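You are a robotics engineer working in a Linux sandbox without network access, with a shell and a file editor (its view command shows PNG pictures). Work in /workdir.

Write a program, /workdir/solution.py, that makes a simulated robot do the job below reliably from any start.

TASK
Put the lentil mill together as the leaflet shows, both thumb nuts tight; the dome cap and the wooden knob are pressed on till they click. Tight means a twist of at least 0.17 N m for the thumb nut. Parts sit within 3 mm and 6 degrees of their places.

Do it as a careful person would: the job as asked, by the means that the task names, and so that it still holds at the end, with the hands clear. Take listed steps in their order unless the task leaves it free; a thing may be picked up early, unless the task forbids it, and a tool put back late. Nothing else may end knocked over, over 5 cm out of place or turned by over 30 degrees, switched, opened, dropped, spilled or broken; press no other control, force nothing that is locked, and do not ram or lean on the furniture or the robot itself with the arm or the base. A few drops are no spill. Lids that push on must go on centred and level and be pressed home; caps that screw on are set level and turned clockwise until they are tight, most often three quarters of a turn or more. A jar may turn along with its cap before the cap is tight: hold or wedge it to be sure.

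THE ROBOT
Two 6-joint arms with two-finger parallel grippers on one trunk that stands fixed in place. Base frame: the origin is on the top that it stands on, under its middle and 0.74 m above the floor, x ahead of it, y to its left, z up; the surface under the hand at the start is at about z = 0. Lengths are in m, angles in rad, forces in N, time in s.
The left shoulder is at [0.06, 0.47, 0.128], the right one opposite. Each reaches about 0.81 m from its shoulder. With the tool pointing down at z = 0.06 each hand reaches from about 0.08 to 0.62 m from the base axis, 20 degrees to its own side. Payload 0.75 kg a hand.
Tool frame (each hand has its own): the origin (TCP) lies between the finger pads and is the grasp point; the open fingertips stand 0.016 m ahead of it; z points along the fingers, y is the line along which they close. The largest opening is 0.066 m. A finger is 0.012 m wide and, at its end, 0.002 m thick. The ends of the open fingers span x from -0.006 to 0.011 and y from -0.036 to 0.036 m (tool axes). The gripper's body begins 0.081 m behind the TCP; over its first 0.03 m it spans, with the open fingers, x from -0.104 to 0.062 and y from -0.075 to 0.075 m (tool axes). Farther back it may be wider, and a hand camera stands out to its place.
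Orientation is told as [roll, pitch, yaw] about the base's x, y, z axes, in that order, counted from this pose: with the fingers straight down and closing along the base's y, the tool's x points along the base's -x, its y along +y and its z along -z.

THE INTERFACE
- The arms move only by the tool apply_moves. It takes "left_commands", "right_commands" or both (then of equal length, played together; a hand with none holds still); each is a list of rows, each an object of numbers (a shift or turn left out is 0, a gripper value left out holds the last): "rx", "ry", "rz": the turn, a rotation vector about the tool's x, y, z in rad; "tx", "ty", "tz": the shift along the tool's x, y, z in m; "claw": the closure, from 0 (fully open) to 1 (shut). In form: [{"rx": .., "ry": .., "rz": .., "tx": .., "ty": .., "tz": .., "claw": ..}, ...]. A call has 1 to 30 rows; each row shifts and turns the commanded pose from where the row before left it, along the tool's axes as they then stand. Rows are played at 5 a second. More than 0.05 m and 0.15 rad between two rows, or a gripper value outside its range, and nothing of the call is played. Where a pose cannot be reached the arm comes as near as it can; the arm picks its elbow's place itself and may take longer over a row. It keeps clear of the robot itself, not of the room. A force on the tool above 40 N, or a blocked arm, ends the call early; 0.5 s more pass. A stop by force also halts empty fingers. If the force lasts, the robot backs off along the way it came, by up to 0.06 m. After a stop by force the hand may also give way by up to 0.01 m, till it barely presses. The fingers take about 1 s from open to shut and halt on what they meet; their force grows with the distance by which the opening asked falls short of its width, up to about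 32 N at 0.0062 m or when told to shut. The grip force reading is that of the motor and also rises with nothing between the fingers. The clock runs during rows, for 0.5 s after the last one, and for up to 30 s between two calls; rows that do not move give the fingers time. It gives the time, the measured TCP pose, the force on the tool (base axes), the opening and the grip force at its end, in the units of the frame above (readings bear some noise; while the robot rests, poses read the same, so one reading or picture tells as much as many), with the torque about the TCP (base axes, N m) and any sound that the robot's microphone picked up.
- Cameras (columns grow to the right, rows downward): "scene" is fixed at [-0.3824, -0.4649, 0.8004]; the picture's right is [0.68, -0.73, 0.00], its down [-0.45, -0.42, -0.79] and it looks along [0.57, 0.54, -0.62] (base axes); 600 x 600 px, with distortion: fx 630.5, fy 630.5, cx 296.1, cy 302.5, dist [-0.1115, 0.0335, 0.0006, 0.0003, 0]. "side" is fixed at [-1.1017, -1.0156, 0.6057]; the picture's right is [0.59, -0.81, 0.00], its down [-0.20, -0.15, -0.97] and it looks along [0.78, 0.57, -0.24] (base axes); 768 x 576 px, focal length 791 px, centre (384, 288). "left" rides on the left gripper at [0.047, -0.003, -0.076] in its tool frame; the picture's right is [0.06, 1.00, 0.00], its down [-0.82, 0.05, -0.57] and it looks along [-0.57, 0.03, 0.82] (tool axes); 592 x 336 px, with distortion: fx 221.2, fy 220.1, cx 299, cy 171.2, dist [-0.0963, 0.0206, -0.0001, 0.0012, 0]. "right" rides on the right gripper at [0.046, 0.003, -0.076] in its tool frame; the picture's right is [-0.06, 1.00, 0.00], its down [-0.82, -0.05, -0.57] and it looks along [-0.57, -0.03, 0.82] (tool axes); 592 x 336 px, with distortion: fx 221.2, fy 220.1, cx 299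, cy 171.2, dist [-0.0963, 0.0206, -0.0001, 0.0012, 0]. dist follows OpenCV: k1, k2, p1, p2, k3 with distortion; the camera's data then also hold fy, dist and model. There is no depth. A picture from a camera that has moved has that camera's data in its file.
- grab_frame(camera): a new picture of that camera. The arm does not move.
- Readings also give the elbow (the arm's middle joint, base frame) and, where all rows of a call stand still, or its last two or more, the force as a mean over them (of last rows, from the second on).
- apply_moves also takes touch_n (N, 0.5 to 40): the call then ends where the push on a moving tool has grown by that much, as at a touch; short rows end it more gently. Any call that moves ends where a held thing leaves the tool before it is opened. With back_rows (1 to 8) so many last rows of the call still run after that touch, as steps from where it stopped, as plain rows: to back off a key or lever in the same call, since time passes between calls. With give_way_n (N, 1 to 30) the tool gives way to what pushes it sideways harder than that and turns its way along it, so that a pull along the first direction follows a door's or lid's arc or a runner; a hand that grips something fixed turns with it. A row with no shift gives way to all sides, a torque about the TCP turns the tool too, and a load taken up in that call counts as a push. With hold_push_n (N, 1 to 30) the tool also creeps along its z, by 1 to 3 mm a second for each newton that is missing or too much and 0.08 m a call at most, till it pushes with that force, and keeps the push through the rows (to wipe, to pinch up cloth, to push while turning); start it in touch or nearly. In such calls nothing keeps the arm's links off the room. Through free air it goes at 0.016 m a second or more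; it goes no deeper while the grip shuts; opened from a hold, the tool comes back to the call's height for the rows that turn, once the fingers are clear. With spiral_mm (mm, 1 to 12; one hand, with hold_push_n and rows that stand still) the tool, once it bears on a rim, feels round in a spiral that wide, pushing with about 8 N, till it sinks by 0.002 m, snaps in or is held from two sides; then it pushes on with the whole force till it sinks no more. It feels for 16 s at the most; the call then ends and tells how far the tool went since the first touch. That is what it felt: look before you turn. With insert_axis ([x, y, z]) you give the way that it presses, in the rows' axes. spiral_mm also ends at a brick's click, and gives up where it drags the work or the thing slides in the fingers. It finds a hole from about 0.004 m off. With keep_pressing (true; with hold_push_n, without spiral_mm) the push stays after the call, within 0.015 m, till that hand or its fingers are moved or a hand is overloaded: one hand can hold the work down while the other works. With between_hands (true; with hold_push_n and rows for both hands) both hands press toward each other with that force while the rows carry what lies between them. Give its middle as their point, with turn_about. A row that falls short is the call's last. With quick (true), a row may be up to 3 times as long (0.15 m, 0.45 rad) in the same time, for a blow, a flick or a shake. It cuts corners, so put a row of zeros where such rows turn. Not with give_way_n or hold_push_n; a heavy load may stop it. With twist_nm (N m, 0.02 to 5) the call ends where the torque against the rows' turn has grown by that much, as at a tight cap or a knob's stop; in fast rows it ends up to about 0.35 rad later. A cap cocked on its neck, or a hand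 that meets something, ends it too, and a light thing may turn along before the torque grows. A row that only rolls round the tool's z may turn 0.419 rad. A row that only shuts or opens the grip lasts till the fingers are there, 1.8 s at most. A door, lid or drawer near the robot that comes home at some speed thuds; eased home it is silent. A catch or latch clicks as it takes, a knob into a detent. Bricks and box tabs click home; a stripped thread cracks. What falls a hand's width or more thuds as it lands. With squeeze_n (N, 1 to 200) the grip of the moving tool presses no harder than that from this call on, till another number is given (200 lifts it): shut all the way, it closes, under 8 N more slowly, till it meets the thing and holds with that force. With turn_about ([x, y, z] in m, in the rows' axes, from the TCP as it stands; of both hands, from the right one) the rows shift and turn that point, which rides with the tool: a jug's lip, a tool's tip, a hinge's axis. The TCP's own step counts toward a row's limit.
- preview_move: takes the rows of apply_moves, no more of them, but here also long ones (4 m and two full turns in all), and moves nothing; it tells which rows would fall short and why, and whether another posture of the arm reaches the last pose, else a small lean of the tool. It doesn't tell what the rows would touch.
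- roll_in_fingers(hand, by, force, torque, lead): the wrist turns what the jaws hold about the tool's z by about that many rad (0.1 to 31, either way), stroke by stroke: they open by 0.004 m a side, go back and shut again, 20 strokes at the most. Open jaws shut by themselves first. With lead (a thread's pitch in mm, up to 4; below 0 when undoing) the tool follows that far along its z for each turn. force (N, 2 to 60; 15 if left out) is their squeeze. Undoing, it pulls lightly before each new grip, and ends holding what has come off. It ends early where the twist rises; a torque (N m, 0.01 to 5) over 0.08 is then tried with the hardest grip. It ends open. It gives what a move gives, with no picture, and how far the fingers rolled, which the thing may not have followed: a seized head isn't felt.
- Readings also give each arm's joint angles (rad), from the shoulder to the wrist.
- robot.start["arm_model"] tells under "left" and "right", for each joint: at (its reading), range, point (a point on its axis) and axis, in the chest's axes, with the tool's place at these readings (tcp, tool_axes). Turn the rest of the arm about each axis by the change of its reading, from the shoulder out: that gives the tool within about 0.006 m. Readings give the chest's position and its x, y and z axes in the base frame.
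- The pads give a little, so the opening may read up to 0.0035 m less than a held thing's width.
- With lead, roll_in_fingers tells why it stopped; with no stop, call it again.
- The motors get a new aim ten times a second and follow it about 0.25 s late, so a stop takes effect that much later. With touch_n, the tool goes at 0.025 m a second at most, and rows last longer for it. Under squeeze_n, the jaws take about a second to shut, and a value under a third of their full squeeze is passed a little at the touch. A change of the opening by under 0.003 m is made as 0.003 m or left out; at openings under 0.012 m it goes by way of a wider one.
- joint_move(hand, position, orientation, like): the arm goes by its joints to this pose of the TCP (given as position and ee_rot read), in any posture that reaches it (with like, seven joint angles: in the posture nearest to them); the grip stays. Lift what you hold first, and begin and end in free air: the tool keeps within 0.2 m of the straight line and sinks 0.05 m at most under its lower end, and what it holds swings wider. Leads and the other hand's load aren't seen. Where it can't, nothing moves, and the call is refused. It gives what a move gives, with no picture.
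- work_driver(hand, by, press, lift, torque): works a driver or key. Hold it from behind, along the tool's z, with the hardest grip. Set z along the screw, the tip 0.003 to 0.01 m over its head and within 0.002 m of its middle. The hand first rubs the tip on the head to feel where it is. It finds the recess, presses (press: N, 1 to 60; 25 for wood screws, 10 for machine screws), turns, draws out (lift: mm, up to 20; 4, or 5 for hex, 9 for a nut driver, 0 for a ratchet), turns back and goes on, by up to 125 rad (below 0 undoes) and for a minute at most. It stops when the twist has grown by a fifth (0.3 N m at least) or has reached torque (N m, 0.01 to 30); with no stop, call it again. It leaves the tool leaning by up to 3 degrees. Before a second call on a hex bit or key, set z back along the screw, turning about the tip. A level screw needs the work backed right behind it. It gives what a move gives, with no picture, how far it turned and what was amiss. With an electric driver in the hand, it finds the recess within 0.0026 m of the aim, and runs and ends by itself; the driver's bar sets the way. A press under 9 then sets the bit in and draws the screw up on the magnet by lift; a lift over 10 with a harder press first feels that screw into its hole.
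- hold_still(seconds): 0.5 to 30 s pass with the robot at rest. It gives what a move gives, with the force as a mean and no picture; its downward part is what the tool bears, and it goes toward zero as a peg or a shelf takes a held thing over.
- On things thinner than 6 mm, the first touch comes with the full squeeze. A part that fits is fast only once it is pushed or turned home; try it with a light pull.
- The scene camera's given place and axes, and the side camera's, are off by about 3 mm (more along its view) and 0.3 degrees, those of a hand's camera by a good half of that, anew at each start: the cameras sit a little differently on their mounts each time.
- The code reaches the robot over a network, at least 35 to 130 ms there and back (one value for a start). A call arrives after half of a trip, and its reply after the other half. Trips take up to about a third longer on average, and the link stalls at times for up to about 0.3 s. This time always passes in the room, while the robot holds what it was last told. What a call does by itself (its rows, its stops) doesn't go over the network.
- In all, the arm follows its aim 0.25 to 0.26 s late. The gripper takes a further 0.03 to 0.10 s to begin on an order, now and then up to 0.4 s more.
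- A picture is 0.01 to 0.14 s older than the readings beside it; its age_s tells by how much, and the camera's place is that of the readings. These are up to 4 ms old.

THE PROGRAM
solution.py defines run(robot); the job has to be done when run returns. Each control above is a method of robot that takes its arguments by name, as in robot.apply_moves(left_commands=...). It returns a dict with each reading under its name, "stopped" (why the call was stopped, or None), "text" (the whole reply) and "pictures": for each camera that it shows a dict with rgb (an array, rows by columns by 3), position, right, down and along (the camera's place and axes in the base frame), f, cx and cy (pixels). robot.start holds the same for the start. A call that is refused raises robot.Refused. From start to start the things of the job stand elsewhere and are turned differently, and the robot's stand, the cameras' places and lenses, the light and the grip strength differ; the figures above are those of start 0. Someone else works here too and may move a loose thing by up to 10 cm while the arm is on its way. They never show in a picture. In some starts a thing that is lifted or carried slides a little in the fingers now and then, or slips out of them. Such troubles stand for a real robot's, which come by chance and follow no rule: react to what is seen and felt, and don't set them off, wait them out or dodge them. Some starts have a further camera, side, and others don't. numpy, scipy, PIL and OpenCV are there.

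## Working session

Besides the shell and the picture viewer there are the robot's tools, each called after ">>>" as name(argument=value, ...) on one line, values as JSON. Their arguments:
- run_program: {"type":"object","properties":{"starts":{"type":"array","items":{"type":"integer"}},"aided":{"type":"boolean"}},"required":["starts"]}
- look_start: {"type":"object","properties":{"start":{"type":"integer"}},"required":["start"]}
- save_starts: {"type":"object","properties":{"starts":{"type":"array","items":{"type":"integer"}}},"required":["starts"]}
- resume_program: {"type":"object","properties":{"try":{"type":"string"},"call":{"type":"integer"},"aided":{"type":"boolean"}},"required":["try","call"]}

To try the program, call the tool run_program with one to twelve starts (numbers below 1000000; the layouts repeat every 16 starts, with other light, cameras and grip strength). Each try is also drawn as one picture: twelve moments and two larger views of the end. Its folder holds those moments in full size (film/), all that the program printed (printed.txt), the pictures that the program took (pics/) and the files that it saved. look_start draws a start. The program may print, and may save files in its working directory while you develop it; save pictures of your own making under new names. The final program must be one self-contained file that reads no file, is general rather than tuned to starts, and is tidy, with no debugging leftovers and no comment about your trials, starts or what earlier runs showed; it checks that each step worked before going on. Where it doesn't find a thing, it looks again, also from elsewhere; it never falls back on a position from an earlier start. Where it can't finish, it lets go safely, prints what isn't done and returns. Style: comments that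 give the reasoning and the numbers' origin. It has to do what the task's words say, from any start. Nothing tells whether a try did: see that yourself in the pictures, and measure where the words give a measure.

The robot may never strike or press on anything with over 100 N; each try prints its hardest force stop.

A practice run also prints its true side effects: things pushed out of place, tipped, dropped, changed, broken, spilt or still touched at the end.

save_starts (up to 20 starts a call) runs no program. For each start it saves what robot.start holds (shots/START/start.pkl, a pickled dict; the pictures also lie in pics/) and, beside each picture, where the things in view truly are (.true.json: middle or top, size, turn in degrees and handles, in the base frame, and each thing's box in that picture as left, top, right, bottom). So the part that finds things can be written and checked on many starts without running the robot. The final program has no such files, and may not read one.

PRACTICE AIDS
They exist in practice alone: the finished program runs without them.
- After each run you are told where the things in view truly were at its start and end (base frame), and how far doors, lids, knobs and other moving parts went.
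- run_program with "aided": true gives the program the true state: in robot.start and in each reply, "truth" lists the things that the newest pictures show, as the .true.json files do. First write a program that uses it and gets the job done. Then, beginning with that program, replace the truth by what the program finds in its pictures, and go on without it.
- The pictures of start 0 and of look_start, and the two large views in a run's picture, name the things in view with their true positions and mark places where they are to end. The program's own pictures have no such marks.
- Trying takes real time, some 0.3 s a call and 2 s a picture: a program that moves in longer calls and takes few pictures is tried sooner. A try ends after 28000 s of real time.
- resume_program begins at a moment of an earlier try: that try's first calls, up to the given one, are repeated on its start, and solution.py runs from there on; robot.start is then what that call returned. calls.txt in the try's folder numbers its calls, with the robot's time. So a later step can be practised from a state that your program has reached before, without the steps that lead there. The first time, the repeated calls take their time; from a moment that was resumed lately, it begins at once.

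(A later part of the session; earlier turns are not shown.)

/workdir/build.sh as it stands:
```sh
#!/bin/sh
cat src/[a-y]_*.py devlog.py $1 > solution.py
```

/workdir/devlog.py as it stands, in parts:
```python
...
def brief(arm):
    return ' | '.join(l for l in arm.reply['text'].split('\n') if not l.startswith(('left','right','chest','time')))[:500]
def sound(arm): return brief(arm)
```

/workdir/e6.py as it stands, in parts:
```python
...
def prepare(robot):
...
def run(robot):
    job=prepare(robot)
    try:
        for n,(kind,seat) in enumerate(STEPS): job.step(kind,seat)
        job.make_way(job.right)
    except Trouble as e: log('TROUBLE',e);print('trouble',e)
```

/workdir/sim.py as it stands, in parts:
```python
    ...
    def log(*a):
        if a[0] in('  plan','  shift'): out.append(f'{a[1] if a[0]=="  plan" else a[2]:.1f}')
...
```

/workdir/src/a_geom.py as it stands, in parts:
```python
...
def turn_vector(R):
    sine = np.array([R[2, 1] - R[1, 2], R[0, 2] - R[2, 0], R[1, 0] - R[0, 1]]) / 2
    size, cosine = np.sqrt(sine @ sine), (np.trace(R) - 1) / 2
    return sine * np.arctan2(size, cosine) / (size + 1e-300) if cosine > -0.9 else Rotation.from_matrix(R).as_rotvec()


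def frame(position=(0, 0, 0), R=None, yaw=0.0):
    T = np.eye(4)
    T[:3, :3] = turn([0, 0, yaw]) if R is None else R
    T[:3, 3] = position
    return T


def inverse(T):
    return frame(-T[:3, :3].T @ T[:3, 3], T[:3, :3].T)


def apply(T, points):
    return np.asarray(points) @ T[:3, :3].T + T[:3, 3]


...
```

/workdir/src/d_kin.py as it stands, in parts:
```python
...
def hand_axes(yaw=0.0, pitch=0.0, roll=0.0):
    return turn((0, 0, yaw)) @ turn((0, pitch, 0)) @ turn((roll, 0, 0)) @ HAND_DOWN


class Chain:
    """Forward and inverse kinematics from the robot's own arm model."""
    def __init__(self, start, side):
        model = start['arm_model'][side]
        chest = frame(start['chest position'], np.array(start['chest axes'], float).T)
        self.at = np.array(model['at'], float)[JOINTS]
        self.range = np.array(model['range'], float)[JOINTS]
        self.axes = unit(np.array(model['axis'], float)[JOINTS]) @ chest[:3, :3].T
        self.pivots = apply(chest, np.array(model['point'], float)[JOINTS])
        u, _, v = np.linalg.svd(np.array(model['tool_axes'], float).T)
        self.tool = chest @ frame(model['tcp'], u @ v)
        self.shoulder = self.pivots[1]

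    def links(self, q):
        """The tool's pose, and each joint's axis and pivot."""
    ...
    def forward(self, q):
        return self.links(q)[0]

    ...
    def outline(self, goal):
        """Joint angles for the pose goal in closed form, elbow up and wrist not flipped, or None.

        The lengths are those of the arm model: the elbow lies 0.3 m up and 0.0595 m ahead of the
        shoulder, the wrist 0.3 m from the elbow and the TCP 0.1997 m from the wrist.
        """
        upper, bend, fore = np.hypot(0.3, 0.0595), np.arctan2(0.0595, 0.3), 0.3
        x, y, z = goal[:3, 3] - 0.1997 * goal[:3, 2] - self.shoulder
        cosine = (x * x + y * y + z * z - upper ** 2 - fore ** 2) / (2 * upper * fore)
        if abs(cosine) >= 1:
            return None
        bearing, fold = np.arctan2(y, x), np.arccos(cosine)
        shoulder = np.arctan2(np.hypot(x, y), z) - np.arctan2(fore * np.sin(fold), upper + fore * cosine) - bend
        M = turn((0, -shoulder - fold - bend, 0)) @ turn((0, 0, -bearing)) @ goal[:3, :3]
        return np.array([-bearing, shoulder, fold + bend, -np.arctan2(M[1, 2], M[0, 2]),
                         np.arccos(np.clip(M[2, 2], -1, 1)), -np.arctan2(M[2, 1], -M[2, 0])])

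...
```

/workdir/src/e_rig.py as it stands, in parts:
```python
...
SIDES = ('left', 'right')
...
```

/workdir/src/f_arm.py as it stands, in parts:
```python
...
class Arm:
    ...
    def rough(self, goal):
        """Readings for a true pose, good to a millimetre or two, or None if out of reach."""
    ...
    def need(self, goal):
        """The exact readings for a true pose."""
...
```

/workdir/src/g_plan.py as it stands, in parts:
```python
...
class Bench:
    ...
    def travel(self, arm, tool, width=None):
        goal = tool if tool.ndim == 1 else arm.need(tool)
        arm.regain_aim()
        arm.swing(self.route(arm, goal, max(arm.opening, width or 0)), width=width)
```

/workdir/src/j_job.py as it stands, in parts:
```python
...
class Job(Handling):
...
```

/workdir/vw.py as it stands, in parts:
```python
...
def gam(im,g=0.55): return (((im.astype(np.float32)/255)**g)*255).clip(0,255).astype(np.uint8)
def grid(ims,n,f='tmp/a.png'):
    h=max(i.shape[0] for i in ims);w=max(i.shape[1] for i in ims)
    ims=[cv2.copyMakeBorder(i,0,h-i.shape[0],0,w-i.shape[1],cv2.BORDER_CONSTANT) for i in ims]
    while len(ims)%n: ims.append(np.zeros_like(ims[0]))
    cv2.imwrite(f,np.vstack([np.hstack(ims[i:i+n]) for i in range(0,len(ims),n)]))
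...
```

View /workdir/runs/007_start0/film.png

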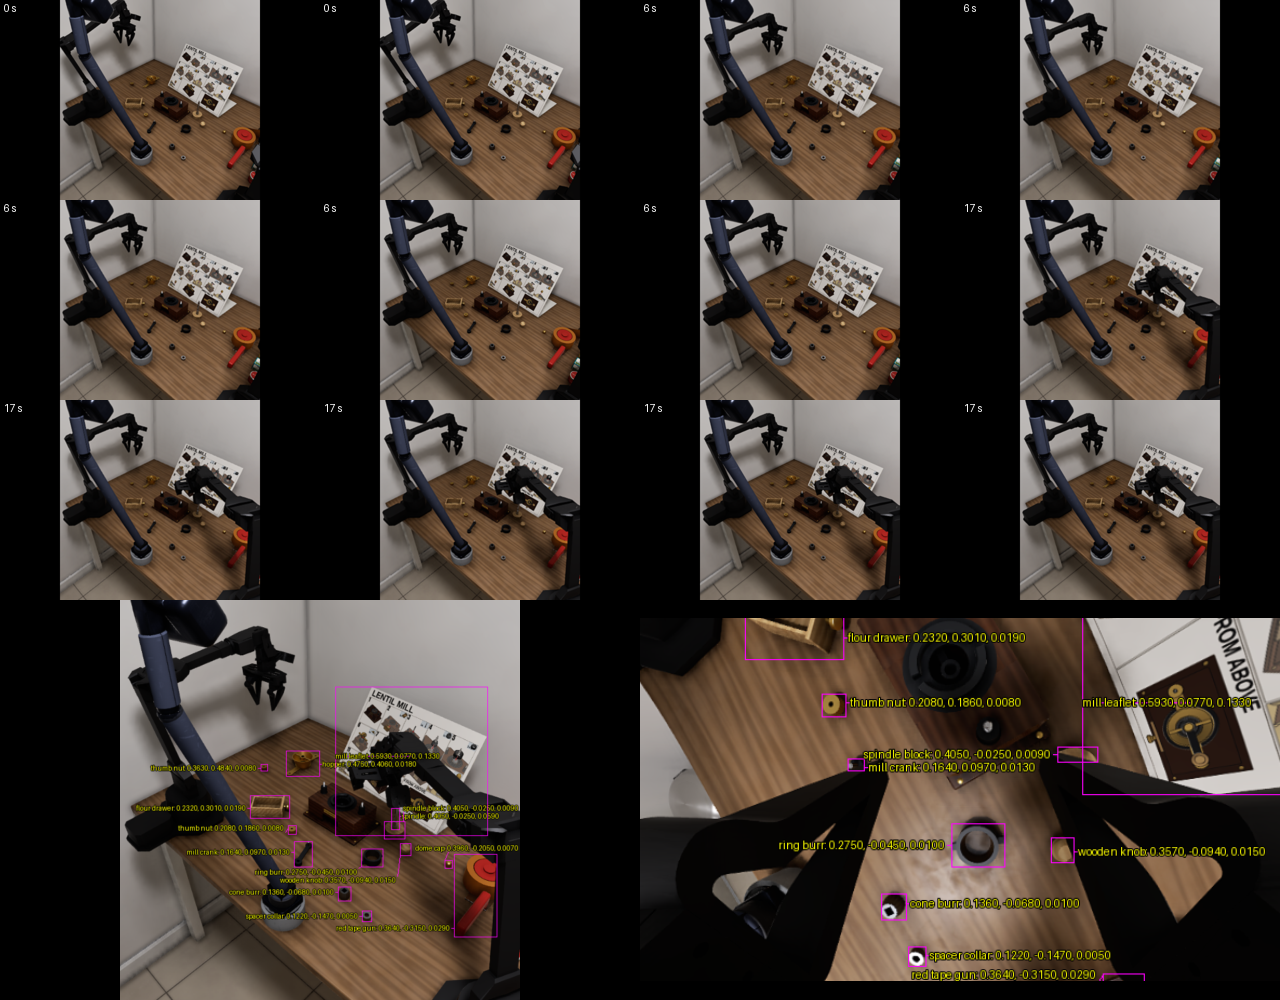

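```bash
cd /workdir && export OPENBLAS_NUM_THREADS=1 && cat > t5.py <<'E'
import pickle,sys,numpy as np,glob
exec(''.join(open(f).read() for f in sorted(glob.glob('src/[a-e]_*.py'))))
np.set_printoptions(suppress=True,precision=3,linewidth=200)
st=pickle.load(open('shots/0/start.pkl','rb'));ch={s:Chain(st,s) for s in SIDES}
for s in SIDES:
    print(ch[s].axes.round(2).tolist(), ch[s].range.tolist())
    for q in ([0.5,0.2,1.2,0.3,1.1,0.7],[-0.5,0.1,1.4,-0.4,1.3,-2.7]):
        print(s,q,ch[s].outline(ch[s].forward(np.array(q))))
E
python t5.py
```

```text
[[0.0, 0.0, -1.0], [0.19, 0.98, 0.0], [0.19, 0.98, 0.0], [-0.9, 0.18, -0.4], [0.19, 0.98, 0.0], [0.02, -0.0, 1.0]] [[-3.05433, 3.05433], [-1.81514, 1.22173], [0.03491, 3.10669], [-3.05433, 3.05433], [-1.8326, 2.19911], [-3.05433, 3.05433]]
left [0.5, 0.2, 1.2, 0.3, 1.1, 0.7] [0.5   0.2   1.2   0.299 1.099 0.701]
left [-0.5, 0.1, 1.4, -0.4, 1.3, -2.7] [-0.5    0.1    1.399 -0.399  1.301 -2.7  ]
[[0.0, 0.0, 1.0], [-0.0, 1.0, 0.0], [-0.0, 1.0, 0.0], [0.95, 0.0, 0.31], [0.0, 1.0, -0.0], [-0.01, -0.0, -1.0]] [[-3.05433, 3.05433], [-1.81514, 1.22173], [0.03491, 3.10669], [-3.05433, 3.05433], [-1.8326, 2.19911], [-3.05433, 3.05433]]
right [0.5, 0.2, 1.2, 0.3, 1.1, 0.7] [-0.5    0.2    1.2   -0.299  1.099 -0.701]
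right [-0.5, 0.1, 1.4, -0.4, 1.3, -2.7] [0.5   0.1   1.399 0.4   1.301 2.699]
```

```bash
cd /workdir && export OPENBLAS_NUM_THREADS=1 && python - <<'E'
s=open('src/d_kin.py').read()
s=s.replace("""        self.shoulder = self.pivots[1]
""","""        self.shoulder = self.pivots[1]
        self.senses = np.where([1, 0, 0, 1, 0, 1], np.sign(self.axes[0, 2]), 1)   # the arms mirror each other
""")
s=s.replace("""        return np.array([-bearing, shoulder, fold + bend, -np.arctan2(M[1, 2], M[0, 2]),
                         np.arccos(np.clip(M[2, 2], -1, 1)), -np.arctan2(M[2, 1], -M[2, 0])])""","""        return self.senses * np.array([bearing, shoulder, fold + bend, np.arctan2(M[1, 2], M[0, 2]),
                                       np.arccos(np.clip(M[2, 2], -1, 1)), np.arctan2(M[2, 1], -M[2, 0])])""")
open('src/d_kin.py','w').write(s)
s=open('devlog.py').read()
s=s.replace("if not l.startswith(('left','right','chest','time'))","if not l.startswith(('left_','right_','chest','time'))")
open('devlog.py','w').write(s)
s=open('e6.py').read()
s=s.replace("""    job=prepare(robot)
    try:
""","""    try:
        job=prepare(robot)
""").replace("except Trouble as e: log('TROUBLE',e);print('trouble',e)","except Exception as e: log('TROUBLE',traceback.format_exc());print('trouble',repr(e))")
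open('e6.py','w').write(s)
E
python t5.py | grep -v '^\[\['; ./build.sh e6.py; timeout 500 python sim.py "range(0,16)" 2>&1 | tail -40
```

```text
left [0.5, 0.2, 1.2, 0.3, 1.1, 0.7] [0.5   0.2   1.2   0.299 1.099 0.701]
left [-0.5, 0.1, 1.4, -0.4, 1.3, -2.7] [-0.5    0.1    1.399 -0.399  1.301 -2.7  ]
right [0.5, 0.2, 1.2, 0.3, 1.1, 0.7] [0.5   0.2   1.2   0.299 1.099 0.701]
right [-0.5, 0.1, 1.4, -0.4, 1.3, -2.7] [-0.5    0.1    1.399 -0.4    1.301 -2.699]
0 1s draw 1.3 <l11| spin 1.1 <l-20| burr 2.0 <l0| burr 0.0 <l0| hopp 0.7 <l0| nut 0.0 <l0| nut 0.0 <l0| coll 1.1 <l-20| cran 0.3 <l0| cap 0.1 <r0 220,40> 0.0 <l0| knob 1.2 <l-20|
1 1s draw 1.6 <l-20| spin 2.0 <l-37| burr 2.0 <r0 160,40> 2.0 <l0| burr 0.0 <l0| hopp 0.7 <l0| nut 0.0 <l0| nut 0.5 <l0| coll 0.1 <l0| cran 1.2 <r0 160,40> 0.2 <l0| cap 0.6 <l-11| knob 0.6 <r0 220,40> 0.6 <l-11|
2 2s draw 1.2 <l11| spin 2.0 <l-37| burr 2.8 <l-11| burr 0.0 <l0| hopp 1.6 <l-11| nut 0.0 <l0| nut 0.6 <l-11| coll 1.4 <l-20| cran 0.6 <r0 160,20> 0.2 <l0| cap 1.2 <l-20| knob 0.6 <r0 200,40> 0.6 <l-11|
3 2s draw 1.5 <l0 140,-80> 1.4 <l11| spin 1.1 <l-20| burr 2.1 <l0| burr 0.0 <r0 200,-40> 0.0 <l0| hopp 0.7 <l0| nut 0.0 <l0| nut 0.5 <l0| coll 0.4 <r0 240,20> 0.2 <l0| cran 1.1 <l0| cap 0.5 <r0 220,40> 0.1 <l0| knob 0.6 <r0 220,40> 0.6 <l-11|
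4 2s draw 1.6 <l-20| spin 2.0 <l-37| burr 2.0 <l0| burr 0.6 <l-11| hopp 0.8 <l0| nut 0.6 <l0| nut 0.8 <l-11| coll 0.8 <r11 220,40> 0.1 <l0| cran 1.4 <r0 160,60> 1.0 <l0| cap FAIL(449,135) knob 1.5 <r0 220,40> 0.6 <l-11|
5 1s draw 1.5 <l11| spin 2.2 <l-37| burr 2.0 <l0| burr 0.1 <l0| hopp 0.6 <l0| nut 0.2 <l0| nut 0.4 <l0| coll 0.0 <l0| cran 1.4 <r0 160,40> 1.0 <l0| cap 0.2 <r0 220,40> 0.1 <l0| knob 0.6 <r0 220,40> 0.6 <l-11|
6 2s draw 1.2 <l11| spin 2.1 <l-37| burr 2.0 <r0 160,80> 2.0 <l0| burr 0.3 <l0| hopp 0.6 <l0| nut 1.1 <l20| nut 0.6 <l-11| coll 0.2 <r0 220,40> 0.1 <l0| cran 0.6 <r0 160,40> 0.2 <l0| cap 0.2 <r0 220,40> 0.1 <l0| knob 3.4 <l-29|
7 1s draw 2.4 <l-11| spin 2.0 <l-37| burr 2.0 <l0 140,100> 2.0 <l0| burr 0.0 <l0| hopp 0.7 <l0| nut 0.0 <l0| nut 0.1 <l0| coll 0.0 <r0 200,40> 0.0 <l0| cran 0.9 <r0 140,100> 0.2 <l0| cap 1.1 <l-20| knob 0.6 <l-11|
8 2s draw 1.3 <l11| spin 0.2 <l0| burr 2.5 <l0| burr 0.0 <l0| hopp 0.6 <l0| nut 0.0 <l0| nut 0.0 <l0| coll 0.0 <r0 220,60> 0.0 <l0| cran 0.2 <l0| cap 0.6 <l-11| knob 0.0 <l0|
9 2s draw FAIL(233,231) spin 1.5 <l-29| burr 2.4 <l0| burr 0.7 <r-11 200,120> 0.0 <l0| hopp 0.7 <l0| nut 0.0 <l0| nut 0.8 <l0| coll 0.2 <r0 220,40> 0.1 <l0| cran 0.9 <r0 160,100> 0.2 <l0| cap 0.2 <r0 220,40> 0.1 <l0| knob 0.6 <l-11|
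10 1s draw 1.3 <l11| spin 1.5 <l-29| burr 2.0 <r0 140,40> 2.0 <l0| burr 0.0 <l0| hopp 0.7 <l0| nut 0.7 <l11| nut 1.1 <l-20| coll 0.0 <l0| cran 1.4 <r0 160,-40> 1.0 <l0| cap 0.0 <l0| knob 0.6 <l0 220,40> 0.6 <l-11|
11 2s draw 1.3 <l0 280,280> 1.2 <l11| spin 2.0 <l-37| burr 2.0 <l0| burr 0.6 <l-11| hopp 0.6 <l0| nut 0.1 <l0| nut 0.6 <l-11| coll 0.3 <l0| cran FAIL(245,-264) cap 0.0 <r0 220,40> 0.0 <l0| knob 0.6 <r0 220,40> 0.6 <l-11|
12 1s draw 1.4 <l11| spin 1.5 <l-29| burr 2.0 <r0 160,40> 2.0 <l0| burr 0.6 <r-11 180,100> 0.0 <l0| hopp 1.8 <l11| nut 0.0 <l0| nut 0.7 <l0| coll 0.2 <r0 220,40> 0.1 <l0| cran 0.9 <l-11| cap 0.0 <l0| knob 0.6 <r0 220,40> 0.6 <l-11|
13 1s draw 2.7 <l11| spin 2.3 <l-37| burr 2.0 <r0 140,20> 2.0 <l0| burr 0.1 <l0| hopp 0.6 <l0| nut 0.0 <l0| nut 0.6 <l-11| coll 0.6 <l-11| cran 0.9 <r0 160,40> 0.2 <l0| cap 0.6 <l-11| knob 0.6 <r0 200,40> 0.6 <l-11|
14 1s draw 2.7 <l-11| spin 2.0 <l-37| burr 2.0 <l0| burr 0.0 <l0| hopp 0.6 <l0| nut 0.7 <l0| nut 0.0 <l0| coll 0.3 <l0| cran 0.7 <r0 160,60> 0.2 <l0| cap 0.1 <r0 220,40> 0.0 <l0| knob 0.0 <r0 220,40> 0.0 <l0|
15 1s draw 1.2 <l11| spin 1.5 <l-29| burr 2.0 <l0| burr 0.0 <l0| hopp 0.6 <l0| nut 0.0 <l0| nut 0.6 <l-11| coll 0.0 <l0| cran 0.6 <r0 160,40> 0.2 <l0| cap 0.0 <r0 220,40> 0.0 <l0| knob 0.6 <r0 220,40> 0.6 <l-11|
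```

>>> run_program(starts=[0,8,15], aided=true)

```text
start 0: the program ran to its end; ended at 95 s after 55 calls; force stops 0; side effects: flour drawer is still touched; picture: runs/008_start0/film.png
truly, at the start (base frame, m): flour drawer middle [0.232, 0.301, 0.019], turned 39.0 degrees; spindle middle [0.405, -0.025, 0.059], turned -88.0 degrees; cone burr middle [0.136, -0.068, 0.01], turned 87.0 degrees; ring burr middle [0.275, -0.045, 0.01], turned 70.0 degrees; hopper middle [0.475, 0.406, 0.018], turned -176.0 degrees; spacer collar middle [0.122, -0.147, 0.005], turned 171.0 degrees; mill crank middle [0.164, 0.097, 0.013], turned 18.0 degrees; thumb nut middle [0.208, 0.186, 0.008], turned -146.0 degrees; thumb nut middle [0.363, 0.484, 0.008], turned 163.0 degrees; dome cap middle [0.396, -0.205, 0.007], turned -145.0 degrees; wooden knob middle [0.357, -0.094, 0.015], turned -97.0 degrees; mung bean box middle [0.308, -0.441, 0.02], turned -88.0 degrees; red pepper tin middle [0.232, -0.441, 0.02], turned -90.0 degrees; wheat box middle [0.382, -0.441, 0.02], turned -92.0 degrees; brown carton left bottom flap middle [0.258, -0.595, 0.011], turned to 0.0 degrees (shut 90.0, open 0.0); brown carton left wall middle [0.35, -0.595, 0.011], turned to 2.0 degrees (shut 90.0, open 0.0)
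truly, at the end (base frame, m): flour drawer middle [0.237, 0.118, 0.036], turned -89.0 degrees; spindle middle [0.405, -0.025, 0.059], turned -88.0 degrees; cone burr middle [0.136, -0.068, 0.01], turned 87.0 degrees; ring burr middle [0.275, -0.045, 0.01], turned 70.0 degrees; hopper middle [0.475, 0.406, 0.018], turned -176.0 degrees; spacer collar middle [0.122, -0.147, 0.005], turned 171.0 degrees; mill crank middle [0.164, 0.093, 0.014], turned 19.0 degrees; thumb nut middle [0.208, 0.186, 0.008], turned -146.0 degrees; thumb nut middle [0.363, 0.484, 0.008], turned 163.0 degrees; dome cap middle [0.396, -0.205, 0.007], turned -145.0 degrees; wooden knob middle [0.357, -0.094, 0.015], turned -97.0 degrees; spindle block middle [0.405, -0.025, 0.009], turned -88.0 degrees; wheat box middle [0.382, -0.441, 0.02], turned -92.0 degrees; mung bean box middle [0.308, -0.441, 0.02], turned -88.0 degrees; cress seed box middle [0.456, -0.441, 0.02], turned -94.0 degrees; red pepper tin middle [0.232, -0.441, 0.02], turned -90.0 degrees
truly, parts that move: brown carton left bottom flap turns from 90 (shut) to 0 (open) degrees: 0 at the start, 0 to 0 on the way, 0 at the end; brown carton left wall turns from 90 (shut) to 0 (open) degrees: 2 at the start, 2 to 2 on the way, 2 at the end
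trouble Trouble('the drawer does not go in')

start 8: the program ran to its end; ended at 60 s after 33 calls; force stops 0; side effects: none; picture: runs/008_start8/film.png
truly, at the start (base frame, m): flour drawer middle [0.158, 0.227, 0.019], turned -49.0 degrees; spindle middle [0.307, -0.009, 0.059], turned -108.0 degrees; cone burr middle [0.454, 0.055, 0.01], turned -156.0 degrees; ring burr middle [0.449, 0.17, 0.01], turned 155.0 degrees; hopper middle [0.231, 0.397, 0.018], turned -133.0 degrees; spacer collar middle [0.412, -0.138, 0.005], turned -126.0 degrees; mill crank middle [0.207, -0.014, 0.013], turned -5.0 degrees; thumb nut middle [0.37, 0.372, 0.008], turned -115.0 degrees; thumb nut middle [0.478, 0.26, 0.008], turned -65.0 degrees; dome cap middle [0.206, -0.118, 0.007], turned -128.0 degrees; wooden knob middle [0.181, 0.122, 0.015], turned -169.0 degrees; mung bean box middle [0.308, -0.391, 0.02], turned -88.0 degrees; red pepper tin middle [0.232, -0.391, 0.02], turned -90.0 degrees; brown carton left bottom flap middle [0.258, -0.545, 0.011], turned to 0.0 degrees (shut 90.0, open 0.0); wheat box middle [0.382, -0.391, 0.02], turned -92.0 degrees; brown carton left wall middle [0.35, -0.545, 0.011], turned to 2.0 degrees (shut 90.0, open 0.0)
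truly, at the end (base frame, m): flour drawer middle [0.158, 0.227, 0.019], turned -49.0 degrees; spindle middle [0.307, -0.009, 0.059], turned -108.0 degrees; cone burr middle [0.454, 0.055, 0.01], turned -156.0 degrees; ring burr middle [0.449, 0.17, 0.01], turned 155.0 degrees; hopper middle [0.231, 0.397, 0.018], turned -133.0 degrees; spacer collar middle [0.412, -0.138, 0.005], turned -126.0 degrees; mill crank middle [0.207, -0.014, 0.013], turned -5.0 degrees; thumb nut middle [0.37, 0.372, 0.008], turned -115.0 degrees; thumb nut middle [0.478, 0.26, 0.008], turned -65.0 degrees; dome cap middle [0.206, -0.118, 0.007], turned -128.0 degrees; wooden knob middle [0.181, 0.122, 0.015], turned -169.0 degrees; wheat box middle [0.382, -0.391, 0.02], turned -92.0 degrees; mung bean box middle [0.308, -0.391, 0.02], turned -88.0 degrees; brown carton left wall middle [0.35, -0.545, 0.011], turned to 2.0 degrees (shut 90.0, open 0.0); cress seed box middle [0.456, -0.391, 0.02], turned -94.0 degrees; brown carton left top flap middle [0.442, -0.545, 0.011], turned to 0.0 degrees (shut 90.0, open 0.0)
truly, parts that move: brown carton left bottom flap turns from 90 (shut) to 0 (open) degrees: 0 at the start, 0 to 0 on the way, 0 at the end; brown carton left wall turns from 90 (shut) to 0 (open) degrees: 2 at the start, 2 to 2 on the way, 2 at the end; brown carton left top flap turns from 90 (shut) to 0 (open) degrees: 0 at the start, 0 to 0 on the way, 0 at the end
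trouble Trouble('a move fell short')

start 15: the program ran to its end; ended at 103 s after 53 calls; force stops 0; side effects: none; picture: runs/008_start15/film.png
truly, at the start (base frame, m): flour drawer middle [0.21, 0.224, 0.019], turned 2.0 degrees; spindle middle [0.395, -0.07, 0.059], turned -86.0 degrees; cone burr middle [0.376, 0.238, 0.01], turned 65.0 degrees; ring burr middle [0.089, -0.069, 0.01], turned 1.0 degrees; hopper middle [0.273, 0.387, 0.018], turned -97.0 degrees; spacer collar middle [0.167, 0.073, 0.005], turned 146.0 degrees; mill crank middle [0.376, -0.219, 0.013], turned -143.0 degrees; thumb nut middle [0.44, 0.353, 0.008], turned -31.0 degrees; thumb nut middle [0.17, 0.135, 0.008], turned -49.0 degrees; dome cap middle [0.542, -0.195, 0.007], turned 44.0 degrees; wooden knob middle [0.309, -0.148, 0.015], turned -154.0 degrees; mung bean box middle [0.308, -0.491, 0.02], turned -88.0 degrees; red pepper tin middle [0.232, -0.491, 0.02], turned -90.0 degrees; wheat box middle [0.382, -0.491, 0.02], turned -92.0 degrees; red tape gun middle [0.364, -0.365, 0.029], turned 0.0 degrees; mill leaflet middle [0.595, 0.098, 0.133], turned -87.0 degrees
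truly, at the end (base frame, m): flour drawer middle [0.281, 0.069, 0.026], turned -90.0 degrees; spindle middle [0.395, -0.07, 0.059], turned -86.0 degrees; cone burr middle [0.376, 0.238, 0.01], turned 65.0 degrees; ring burr middle [0.089, -0.069, 0.01], turned 1.0 degrees; hopper middle [0.273, 0.387, 0.018], turned -97.0 degrees; spacer collar middle [0.167, 0.073, 0.005], turned 146.0 degrees; mill crank middle [0.376, -0.219, 0.013], turned -143.0 degrees; thumb nut middle [0.44, 0.353, 0.008], turned -31.0 degrees; thumb nut middle [0.17, 0.135, 0.008], turned -49.0 degrees; dome cap middle [0.542, -0.195, 0.007], turned 44.0 degrees; wooden knob middle [0.309, -0.148, 0.015], turned -154.0 degrees; spindle block middle [0.395, -0.07, 0.009], turned -86.0 degrees; wheat box middle [0.382, -0.491, 0.02], turned -92.0 degrees; mung bean box middle [0.308, -0.491, 0.02], turned -88.0 degrees; red tape gun middle [0.364, -0.365, 0.029], turned 0.0 degrees; cress seed box middle [0.456, -0.491, 0.02], turned -94.0 degrees
trouble Trouble('a move fell short')
```

```bash
cd /workdir && cat runs/008_start0/dev.txt | cut -c1-220; echo; tail -n 22 runs/008_start8/dev.txt | grep -v '^  File\|^    [a-z~^]'| cut -c1-300; echo;  grep -A40 STEP runs/008_start15/dev.txt | grep -v '^  File\|^    [a-z~^]'| cut -c1-300
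```

```text
   #2 mill 0.56 904 [-1.6  3.9  2.6 10.1 -2.4 20.5] 
   #3 mill 0.57 762 [ 0.3  0.4  0.9  2.5 -4.1 -1.9] 
   #4 mill 0.53 897 [ 0.5 -0.   0.3  2.6 -2.8 -0.2] 
   #5 mill 0.6 797 [-0.5  0.5  0.3  2.5  2.7  2.4] 
   #6 mill 0.5 801 [ 0.2  0.1  0.9 -2.1 -1.1  1. ] 
   #7 mill 0.78 780 [  5.2   1.   -1.   21.5 -30.4 -30.2] 
   #8 mill 0.79 787 [2.4 0.7 0.  0.1 2.  0.3] 
   #9 mill 0.71 847 [-0.8  0.8 -0.6  5.  -0.1 -1.3] 
   #10 mill 0.75 915 [ 0.7 -0.2  0.6  4.5 -1.   0. ] 
   #11 mill 0.75 729 [ 0.2  0.5  0.1  6.1 -1.1  1.3] 
   #12 mill 0.74 666 [ 0.2 -0.1  0.1  1.8 -3.4  1.9] 
   #13 mill 0.65 590 [-0.  -0.2 -0.2 -0.   0.1 -0.6] 
   #14 mill 0.71 617 [0.4 0.1 0.4 1.5 0.1 1.2] 
rig [-0.7 -0.4 -0.2  1.9  0.3  1.3] [ 0.1 -0.2  0.3 -0.6  0.5  1.2] [1.  1.9 1.5] [ 1.2  0.7 -0.5] [343.5 119.3   0.1] 11
STEP flour drawer [252.1 276.1] 57.4
  plan 1.26 [array([ 11.5, -51. ]), array([ 11.5, 180. ])]
   #15 loose 0.49 286 [251.6 275.    1.5] 129  T[232, 301, 19] 39 0
   #16 loose 0.57 287 [252.3 274.5   0.3] 129  T[232, 301, 19] 39 0
   at grip [ 3.  -4.   3.9] [-8.8 -9.9 -3.8]
   at grip [ 0.1  0.  -0.1] [-1.6  0.2  0.2]
   opening 54.9 56.2 31.8
   #17 held 0.47 189 [252.1 274.7   0.3] 129 [ 0.3  0.8  0.1  0.8  0.8 -0.3] T[232, 301, 19] 39 0
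   tight route -2.621
   #18 held 0.45 189 [195.8 124.1  26.9] 0 [-0.7 -0.  -0.  -0.2  1.  -0.2] T[231, 125, 45] -90 1
   #18 aim 0.42 31 [ 0.4  0.   0.1 -0.3  0.1  1.6] 
   settle 0 [-1.7  2.4 -7.5] [-0.3 17.1 -0.2  6.5  2.2  3.2]
   settle 1 [-1.9  2.4 -7.1] [ 0.6 15.7  0.8  4.8  4.  -5.7]
   settle 2 [-2.6  2.9 -4.6] [ 2.2  6.   6.5  3.4  2.  -2.2]
   settle 3 [-2.1  2.1 -3.8] [ 2.6  6.4  3.5  1.7  3.3 -1.2]
   #19 held 0.17 191 [201.1 118.   15.3] 0 [-0.6 -0.   0.  -0.  -8.   1.9] T[236, 119, 36] -89 11
   #19 aim 0.33 35 [ 0.5  0.1  0.  -0.5  0.1  2.7] 
   on ledge [-88.2  -3.4   5.8 -17.4   2.7   3. ] [ 0.6  3.5 31.7]
   slid -80 [-87.6  -3.9   3.8 -12.3  17.5   5.8] [-8.8  9.5 29.7]
   #20 held 0.18 185 [203.1 116.6  12.3] 1 [ 0.2 -0.  -0.2  1.   2.5 -6.5] T[237, 118, 36] -89 10
   #20 aim 0.36 35 [ 0.3  0.1  0.  -0.5  0.1  2.8] 
TROUBLE Traceback (most recent call last):
  File "solution.py", line 1555, in run
    for n,(kind,seat) in enumerate(STEPS): job.step(kind,seat)
                                           ~~~~~~~~^^^^^^^^^^^
  File "solution.py", line 1498, in step
    fit.get(kind, self.slide_on)(self.left, inverse(self.rig.mill) @ place)
    ~~~~~~~~~~~~~~~~~~~~~~~~~~~~^^^^^^^^^^^^^^^^^^^^^^^^^^^^^^^^^^^^^^^^^^^
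  File "solution.py", line 1441, in slide_in
    raise Trouble('the drawer does not go in')
<run_path>.Trouble: the drawer does not go in


  plan 1.329 [array([  11.5, -139. ]), array([ 11.5, 179.4])]
   !! left hand out of reach, approached as far as the arm can: row 16 (row 16: the arm would meet the robot's body; short by 0.003 m and 0.035 rad) | left joints allow a turn about the tool's z of: [1.92, -4.014]
TROUBLE Traceback (most recent call last):
                                           ~~~~~~~~^^^^^^^^^^^
<run_path>.Trouble: a move fell short


STEP flour drawer [211.1 192. ] 54.4
  plan 1.273 [array([ 11.5, -88. ]), array([ 11.5, 179.6])]
   #13 loose 0.53 290 [213.2 191.4  -0.1] 92  T[210, 224, 19] 2 0
   #14 loose 0.53 281 [213.5 191.3  -0.2] 92  T[210, 224, 19] 2 0
   at grip [ 2.2 -5.9  3.9] [-12.2  -3.6   2.5]
   at grip [ 0.8 -0.5 -0.3] [-6.2 -7.1 -1.8]
   opening 55.1 56.2 26.0
   #15 held 0.46 191 [213.6 191.6   0.2] 92 [ 0.4  0.6 -0.4  1.9  1.9 -0.3] T[210, 224, 19] 2 0
   tight route -6.555
   #16 held 0.47 192 [203.4  78.2  28.8] 0 [-0.3 -0.1  0.2  0.6  2.6  0.3] T[234, 77, 46] -90 1
   #16 aim 0.48 33 [-0.2 -0.  -0.  -0.3 -0.   1.4] 
   settle 0 [ 1.9 -2.7  3.8] [-2.  -2.9 -8.9  0.2  0.7  4.4]
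   settle 1 [ 1.1 -3.9  2.8] [ 0.2  0.1 -9.9  0.   0.4 -6.7]
   settle 2 [-0.6 -2.9  1.7] [ 2.8 -0.3 -5.7  1.  -0.1 -3. ]
   settle 3 [-0.4  0.6 -0. ] [ 0.6 -3.5  6.1 -0.8 -6.   6.5]
   #17 held 0.46 191 [206.9  73.4  12.3] -1 [ 0.9 -0.1  0.1 -0.1 16.4  1.4] T[237, 72, 30] -90 1
   #17 aim 0.5 31 [-0.2 -0.1 -0.  -0.2 -0.   0.8] 
   on ledge [-90.9  -0.6   1.   -3.7  10.   -1.5] [-1.4 -1.1  4.4]
   slid -80 [-82.3  -1.6   1.3  -3.8  15.6  -0.7] [-4.8  8.6  2.8]
   slid -42 [-46.   -2.4   1.4  -7.3  16.2  -2.6] [-7.1  8.1  4.1]
   !! left hand out of reach, approached as far as the arm can: row 27 (row 27: the arm would meet the robot's body; short by 0.002 m and 0.087 rad) | left joints allow a turn about the tool's z of: [1.396, -1.745]
TROUBLE Traceback (most recent call last):
                                           ~~~~~~~~^^^^^^^^^^^
<run_path>.Trouble: a move fell short
```

View /workdir/runs/008_start0/film.png

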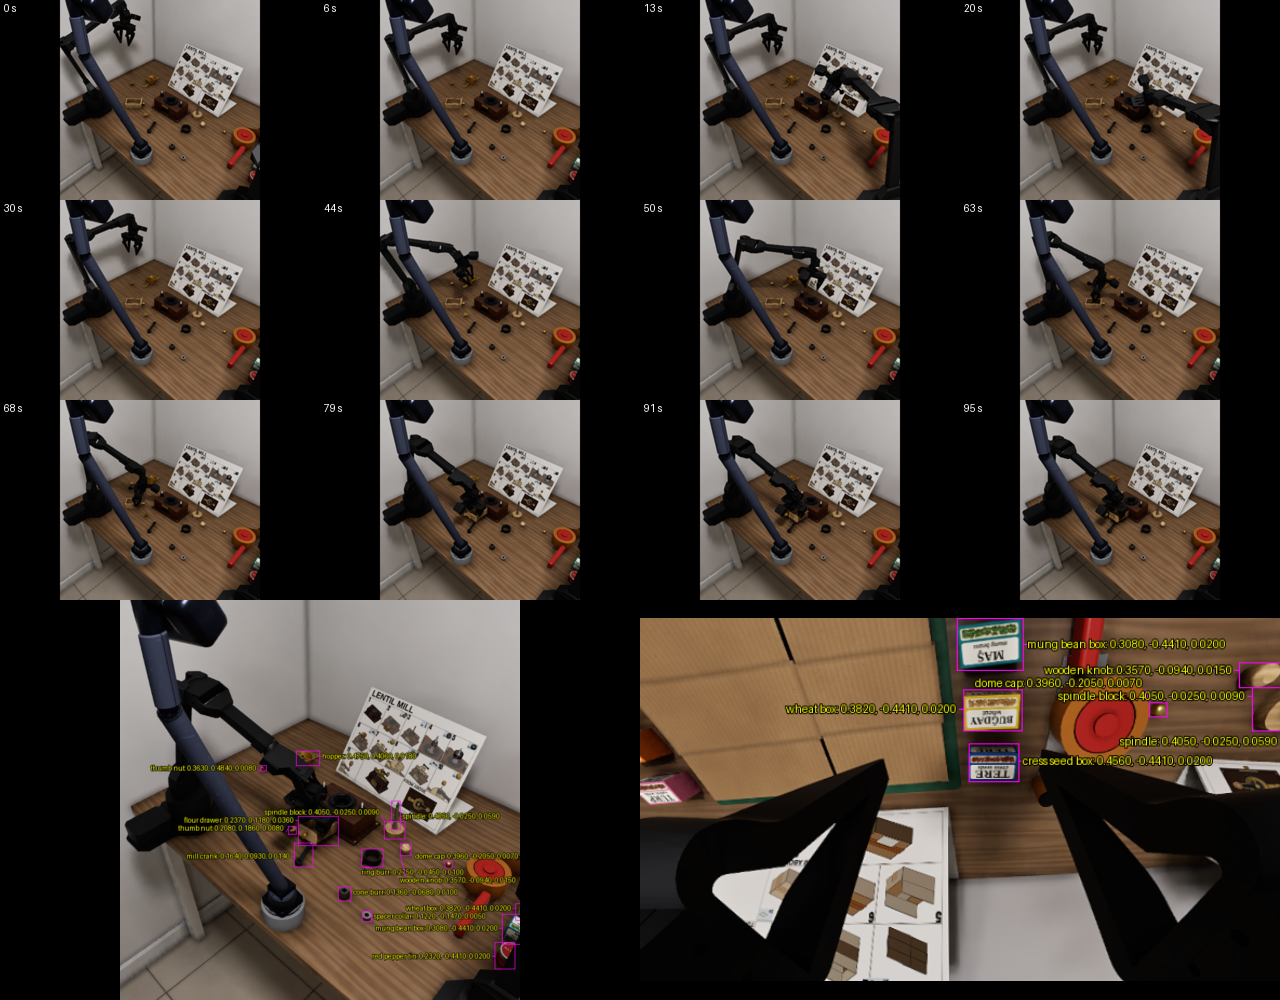

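```bash
cd /workdir && export OPENBLAS_NUM_THREADS=1 && cat > lib2.py <<'E'
import pickle,sys,numpy as np,glob
exec(''.join(open(f).read() for f in sorted(glob.glob('/workdir/src/[a-y]_*.py'))))
np.set_printoptions(suppress=True,precision=3,linewidth=200)
def loadall(p):
    o=[]
    with open(p,'rb') as f:
        while 1:
            try:o.append(pickle.load(f))
            except EOFError: return o
st=pickle.load(open('/workdir/shots/0/start.pkl','rb'));ch={s:Chain(st,s) for s in SIDES}
def log(*a): pass
E
cat > t5.py <<'E'
from lib2 import *
for r,k in (('008_start8',16),('008_start15',27)):
  m=loadall(f'runs/{r}/moves.pkl')[-1]
  print(r,m[0],m[2],len(m[1]))
  for i,q in enumerate(m[1]):
    if i%5==0 or abs(i-k)<3: print('  ',i+1,q,ch[m[0]].forward(q)[:3,3])
E
python t5.py
```

```text
008_start8 left [ 1.336 -0.123  2.134 -0.206  1.204 -1.003] 21
   1 [ 0.847  0.199  1.614 -0.035  1.288  0.111] [0.341 0.162 0.139]
   6 [ 1.016  0.081  1.792 -0.094  1.26  -0.273] [0.271 0.163 0.134]
   11 [ 1.184 -0.035  1.968 -0.152  1.231 -0.655] [0.209 0.179 0.126]
   15 [ 1.317 -0.128  2.109 -0.199  1.209 -0.959] [0.168 0.201 0.118]
   16 [ 1.351 -0.151  2.144 -0.21   1.203 -1.035] [0.159 0.207 0.115]
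   17 [ 1.365 -0.125  2.201 -0.222  1.125 -1.052] [0.155 0.209 0.092]
   18 [ 1.365 -0.102  2.227 -0.226  1.077 -1.042] [0.154 0.21  0.079]
   19 [ 1.365 -0.092  2.239 -0.228  1.056 -1.038] [0.154 0.21  0.073]
   21 [ 1.365 -0.092  2.239 -0.228  1.056 -1.038] [0.154 0.21  0.073]
008_start15 left [ 1.335  0.297  1.741 -0.351  1.087  1.264] 30
   1 [ 1.159  0.307  1.521 -0.191  1.235 -2.014] [0.275 0.068 0.124]
   6 [ 1.194  0.298  1.556 -0.222  1.22  -1.381] [0.263 0.069 0.119]
   11 [ 1.231  0.292  1.6   -0.254  1.188 -0.729] [0.251 0.068 0.11 ]
   16 [ 1.268  0.287  1.644 -0.288  1.155 -0.076] [0.24  0.069 0.101]
   21 [ 1.305  0.281  1.688 -0.321  1.122  0.579] [0.228 0.069 0.093]
   26 [ 1.342  0.275  1.732 -0.354  1.09   1.236] [0.216 0.071 0.084]
   27 [ 1.349  0.274  1.741 -0.361  1.083  1.368] [0.214 0.071 0.083]
   28 [ 1.352  0.274  1.744 -0.363  1.081  1.414] [0.213 0.071 0.082]
   29 [ 1.353  0.274  1.745 -0.364  1.08   1.434] [0.213 0.071 0.082]
   30 [ 1.353  0.274  1.745 -0.364  1.08   1.434] [0.213 0.071 0.082]
```

View /workdir/start0/pics/000_side.png

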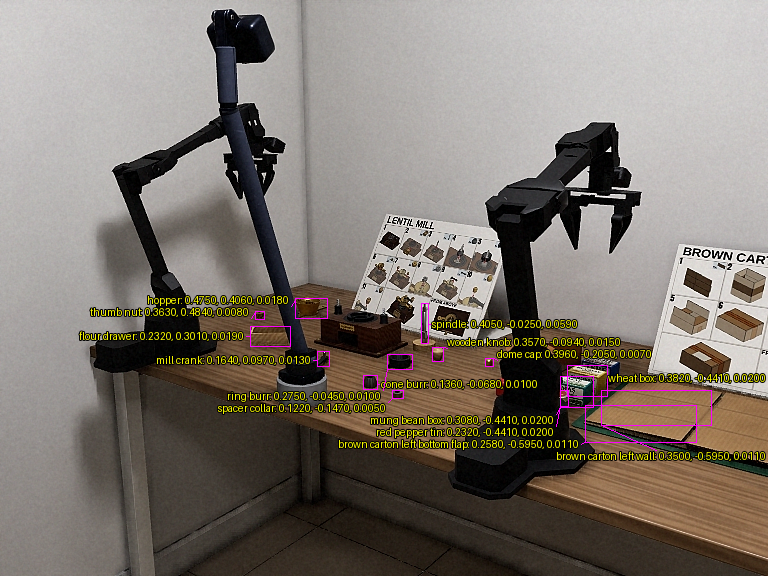

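```bash
cd /workdir && cat > e7.py <<'E'
def rows_to(arm,poses):
    rows=[];aim=arm.aim
    for P in poses:
        s=inverse(aim)@P;aim=P
        rows.append(dict(zip(('tx','ty','tz','rx','ry','rz'),map(float,np.r_[s[:3,3],turn_vector(s[:3,:3])]))))
    return rows
def run(robot):
    job=Job(robot);job.rig.mill_guess=frame((0.35,0.1,0));rng=np.random.default_rng(0);out=[]
    for a,y in((job.left,0.44),(job.right,-0.47)):
        a.home=a.need(frame((0.36,y,0.27),hand_axes()));job.travel(a,a.home)
    for a,sg in((job.left,1),(job.right,-1)):
      for k in range(260):
        while 1:
            P=frame((rng.uniform(0.04,0.33),sg*rng.uniform(-0.12,0.4),rng.uniform(0.0,0.2)),hand_axes(rng.uniform(-np.pi,np.pi),rng.choice([0,0,0,rng.uniform(-.5,.5)])))
            q=a.rough(P)
            if q is not None: break
        qs=np.linspace(a.aim_q,q,9)[1:]
        r=robot.preview_move(**{a.side+'_commands':rows_to(a,[a.chain.forward(x) for x in qs])})
        out.append((a.side,qs,r['text']))
        if k<6: log(P[:3,3]*1e3,r['text'],list(r))
    pickle.dump(out,open('prev.pkl','wb'))
E
./build.sh e7.py
```

```text
(no output)
```

>>> run_program(starts=[0])

```text
start 0: the program ran to its end; ended at 55 s after 524 calls; force stops 0; side effects: none; picture: runs/009_start0/film.png
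truly, at the start (base frame, m): flour drawer middle [0.232, 0.301, 0.019], turned 39.0 degrees; spindle middle [0.405, -0.025, 0.059], turned -88.0 degrees; cone burr middle [0.136, -0.068, 0.01], turned 87.0 degrees; ring burr middle [0.275, -0.045, 0.01], turned 70.0 degrees; hopper middle [0.475, 0.406, 0.018], turned -176.0 degrees; spacer collar middle [0.122, -0.147, 0.005], turned 171.0 degrees; mill crank middle [0.164, 0.097, 0.013], turned 18.0 degrees; thumb nut middle [0.208, 0.186, 0.008], turned -146.0 degrees; thumb nut middle [0.363, 0.484, 0.008], turned 163.0 degrees; dome cap middle [0.396, -0.205, 0.007], turned -145.0 degrees; wooden knob middle [0.357, -0.094, 0.015], turned -97.0 degrees; mung bean box middle [0.308, -0.441, 0.02], turned -88.0 degrees; red pepper tin middle [0.232, -0.441, 0.02], turned -90.0 degrees; wheat box middle [0.382, -0.441, 0.02], turned -92.0 degrees; brown carton left bottom flap middle [0.258, -0.595, 0.011], turned to 0.0 degrees (shut 90.0, open 0.0); brown carton left wall middle [0.35, -0.595, 0.011], turned to 2.0 degrees (shut 90.0, open 0.0)
truly, at the end (base frame, m): flour drawer middle [0.232, 0.301, 0.019], turned 39.0 degrees; spindle middle [0.405, -0.025, 0.059], turned -88.0 degrees; cone burr middle [0.136, -0.068, 0.01], turned 87.0 degrees; ring burr middle [0.275, -0.045, 0.01], turned 70.0 degrees; hopper middle [0.475, 0.406, 0.018], turned -176.0 degrees; spacer collar middle [0.122, -0.147, 0.005], turned 171.0 degrees; mill crank middle [0.164, 0.097, 0.013], turned 18.0 degrees; thumb nut middle [0.208, 0.186, 0.008], turned -146.0 degrees; thumb nut middle [0.363, 0.484, 0.008], turned 163.0 degrees; dome cap middle [0.396, -0.205, 0.007], turned -145.0 degrees; wooden knob middle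 [0.357, -0.094, 0.015], turned -97.0 degrees; wheat box middle [0.382, -0.441, 0.02], turned -92.0 degrees; mung bean box middle [0.308, -0.441, 0.02], turned -88.0 degrees; cress seed box middle [0.456, -0.441, 0.02], turned -94.0 degrees; red pepper tin middle [0.232, -0.441, 0.02], turned -90.0 degrees; brown carton left wall middle [0.35, -0.595, 0.011], turned to 2.0 degrees (shut 90.0, open 0.0)
truly, parts that move: brown carton left bottom flap turns from 90 (shut) to 0 (open) degrees: 0 at the start, 0 to 0 on the way, 0 at the end; brown carton left wall turns from 90 (shut) to 0 (open) degrees: 2 at the start, 2 to 2 on the way, 2 at the end
```

```bash
cd /workdir && export OPENBLAS_NUM_THREADS=1 && cat runs/009_start0/dev.txt | cut -c1-700; cat > t5.py <<'E'
from lib2 import *
import re,collections
o=pickle.load(open('runs/009_start0/prev.pkl','rb'))
c=collections.Counter(re.sub(r'-?[\d.]+','#',t)[:150] for s,q,t in o)
for k,v in c.most_common(8): print(v,k)
E
python t5.py
```

```text
[224.7  20.3   8.2] every row is in reach ['stopped', 'text', 'every row is in reach', 'pictures']
[215.9 259.3 108.7] every row is in reach ['stopped', 'text', 'every row is in reach', 'pictures']
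[197.   35.9  84.5] every row is in reach ['stopped', 'text', 'every row is in reach', 'pictures']
[234.5 216.5 123.1] every row is in reach ['stopped', 'text', 'every row is in reach', 'pictures']
[238.8 218.2 137.7] every row is in reach ['stopped', 'text', 'every row is in reach', 'pictures']
[249.2 153.2  62. ] every row is in reach ['stopped', 'text', 'every row is in reach', 'pictures']
[ 177.3 -262.4   97.8] every row is in reach ['stopped', 'text', 'every row is in reach', 'pictures']
[ 141. -315.   94.] every row is in reach ['stopped', 'text', 'every row is in reach', 'pictures']
[ 112.  -212.1   59.1] right hand would fall short: row 8 (row 8: the arm would meet the robot's body; short by 0.01 m and 0.0 rad; no clear posture reaches the last pose from here; it does with the tool turned by [-0.105, 0.244, 0.0] rad about the base axes) ['stopped', 'text', 'right hand would fall short', 'pictures']
[ 157.7 -175.7  106.1] every row is in reach ['stopped', 'text', 'every row is in reach', 'pictures']
[83.2 62.7 34.7] right hand would fall short: row 8 (row 8: the arm would meet the robot's body; short by 0.111 m and 0.07 rad; no clear posture reaches the last pose from here) ['stopped', 'text', 'right hand would fall short', 'pictures']
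[ 104.6 -352.4  156.2] every row is in reach ['stopped', 'text', 'every row is in reach', 'pictures']
323 every row is in reach
78 right hand would fall short: row # (row #: the arm would meet the robot's body; short by # m and # rad; no clear posture reaches the last pose from he
55 left hand would fall short: row # (row #: the arm would meet the robot's body; short by # m and # rad; no clear posture reaches the last pose from her
31 right hand would fall short: row #, # (row #: the arm would meet the robot's body; short by # m and # rad; no clear posture reaches the last pose from
30 left hand would fall short: row #, # (row #: the arm would meet the robot's body; short by # m and # rad; no clear posture reaches the last pose from 
2 right hand would fall short: row #, #, # (row #: the arm would meet the robot's body; short by # m and # rad; no clear posture reaches the last pose f
1 left hand would fall short: row #, #, # (row #: the arm would meet the robot's body; short by # m and # rad; no clear posture reaches the last pose fr
```

```bash
cd /workdir && export OPENBLAS_NUM_THREADS=1 && cat > t5.py <<'E'
from lib2 import *
import re
o=pickle.load(open('runs/009_start0/prev.pkl','rb'))
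D=[]
for s,qs,t in o:
    m=re.search(r'short: row ([\d, ]+)',t);bad=[int(x) for x in m.group(1).replace(',',' ').split()] if m else []
    sh=re.search(r'short by ([\d.]+) m and ([\d.]+)',t)
    first=min(bad) if bad else 9
    for i,q in enumerate(qs):
        if i+1<=first and i>=4: D.append((s,q,i+1==first,float(sh.group(1)) if i+1==first else 0))
pickle.dump(D,open('tmp/prev.pkl','wb'))
im=np.full((900,1500,3),255,np.uint8)
for s,q,b,sh in D:
    T,ax,pv=ch[s].links(q)
    for k,p in enumerate((T[:3,3],pv[4],apply(T,(0.05,0,-0.09)))):
        u,v=int(p[0]*1000+100+500*k),int(450-p[1]*1000)
        cv2.circle(im,(u,v),3,(0,0,255) if b else (0,150,0) if s=='left' else (200,100,0),-1 if b else 1)
for k in range(3):
    for r in (100,200,300): cv2.circle(im,(100+500*k,450),r,(150,150,150),1)
cv2.imwrite('tmp/a.png',im)
E
python t5.py
```

```text
(no output)
```

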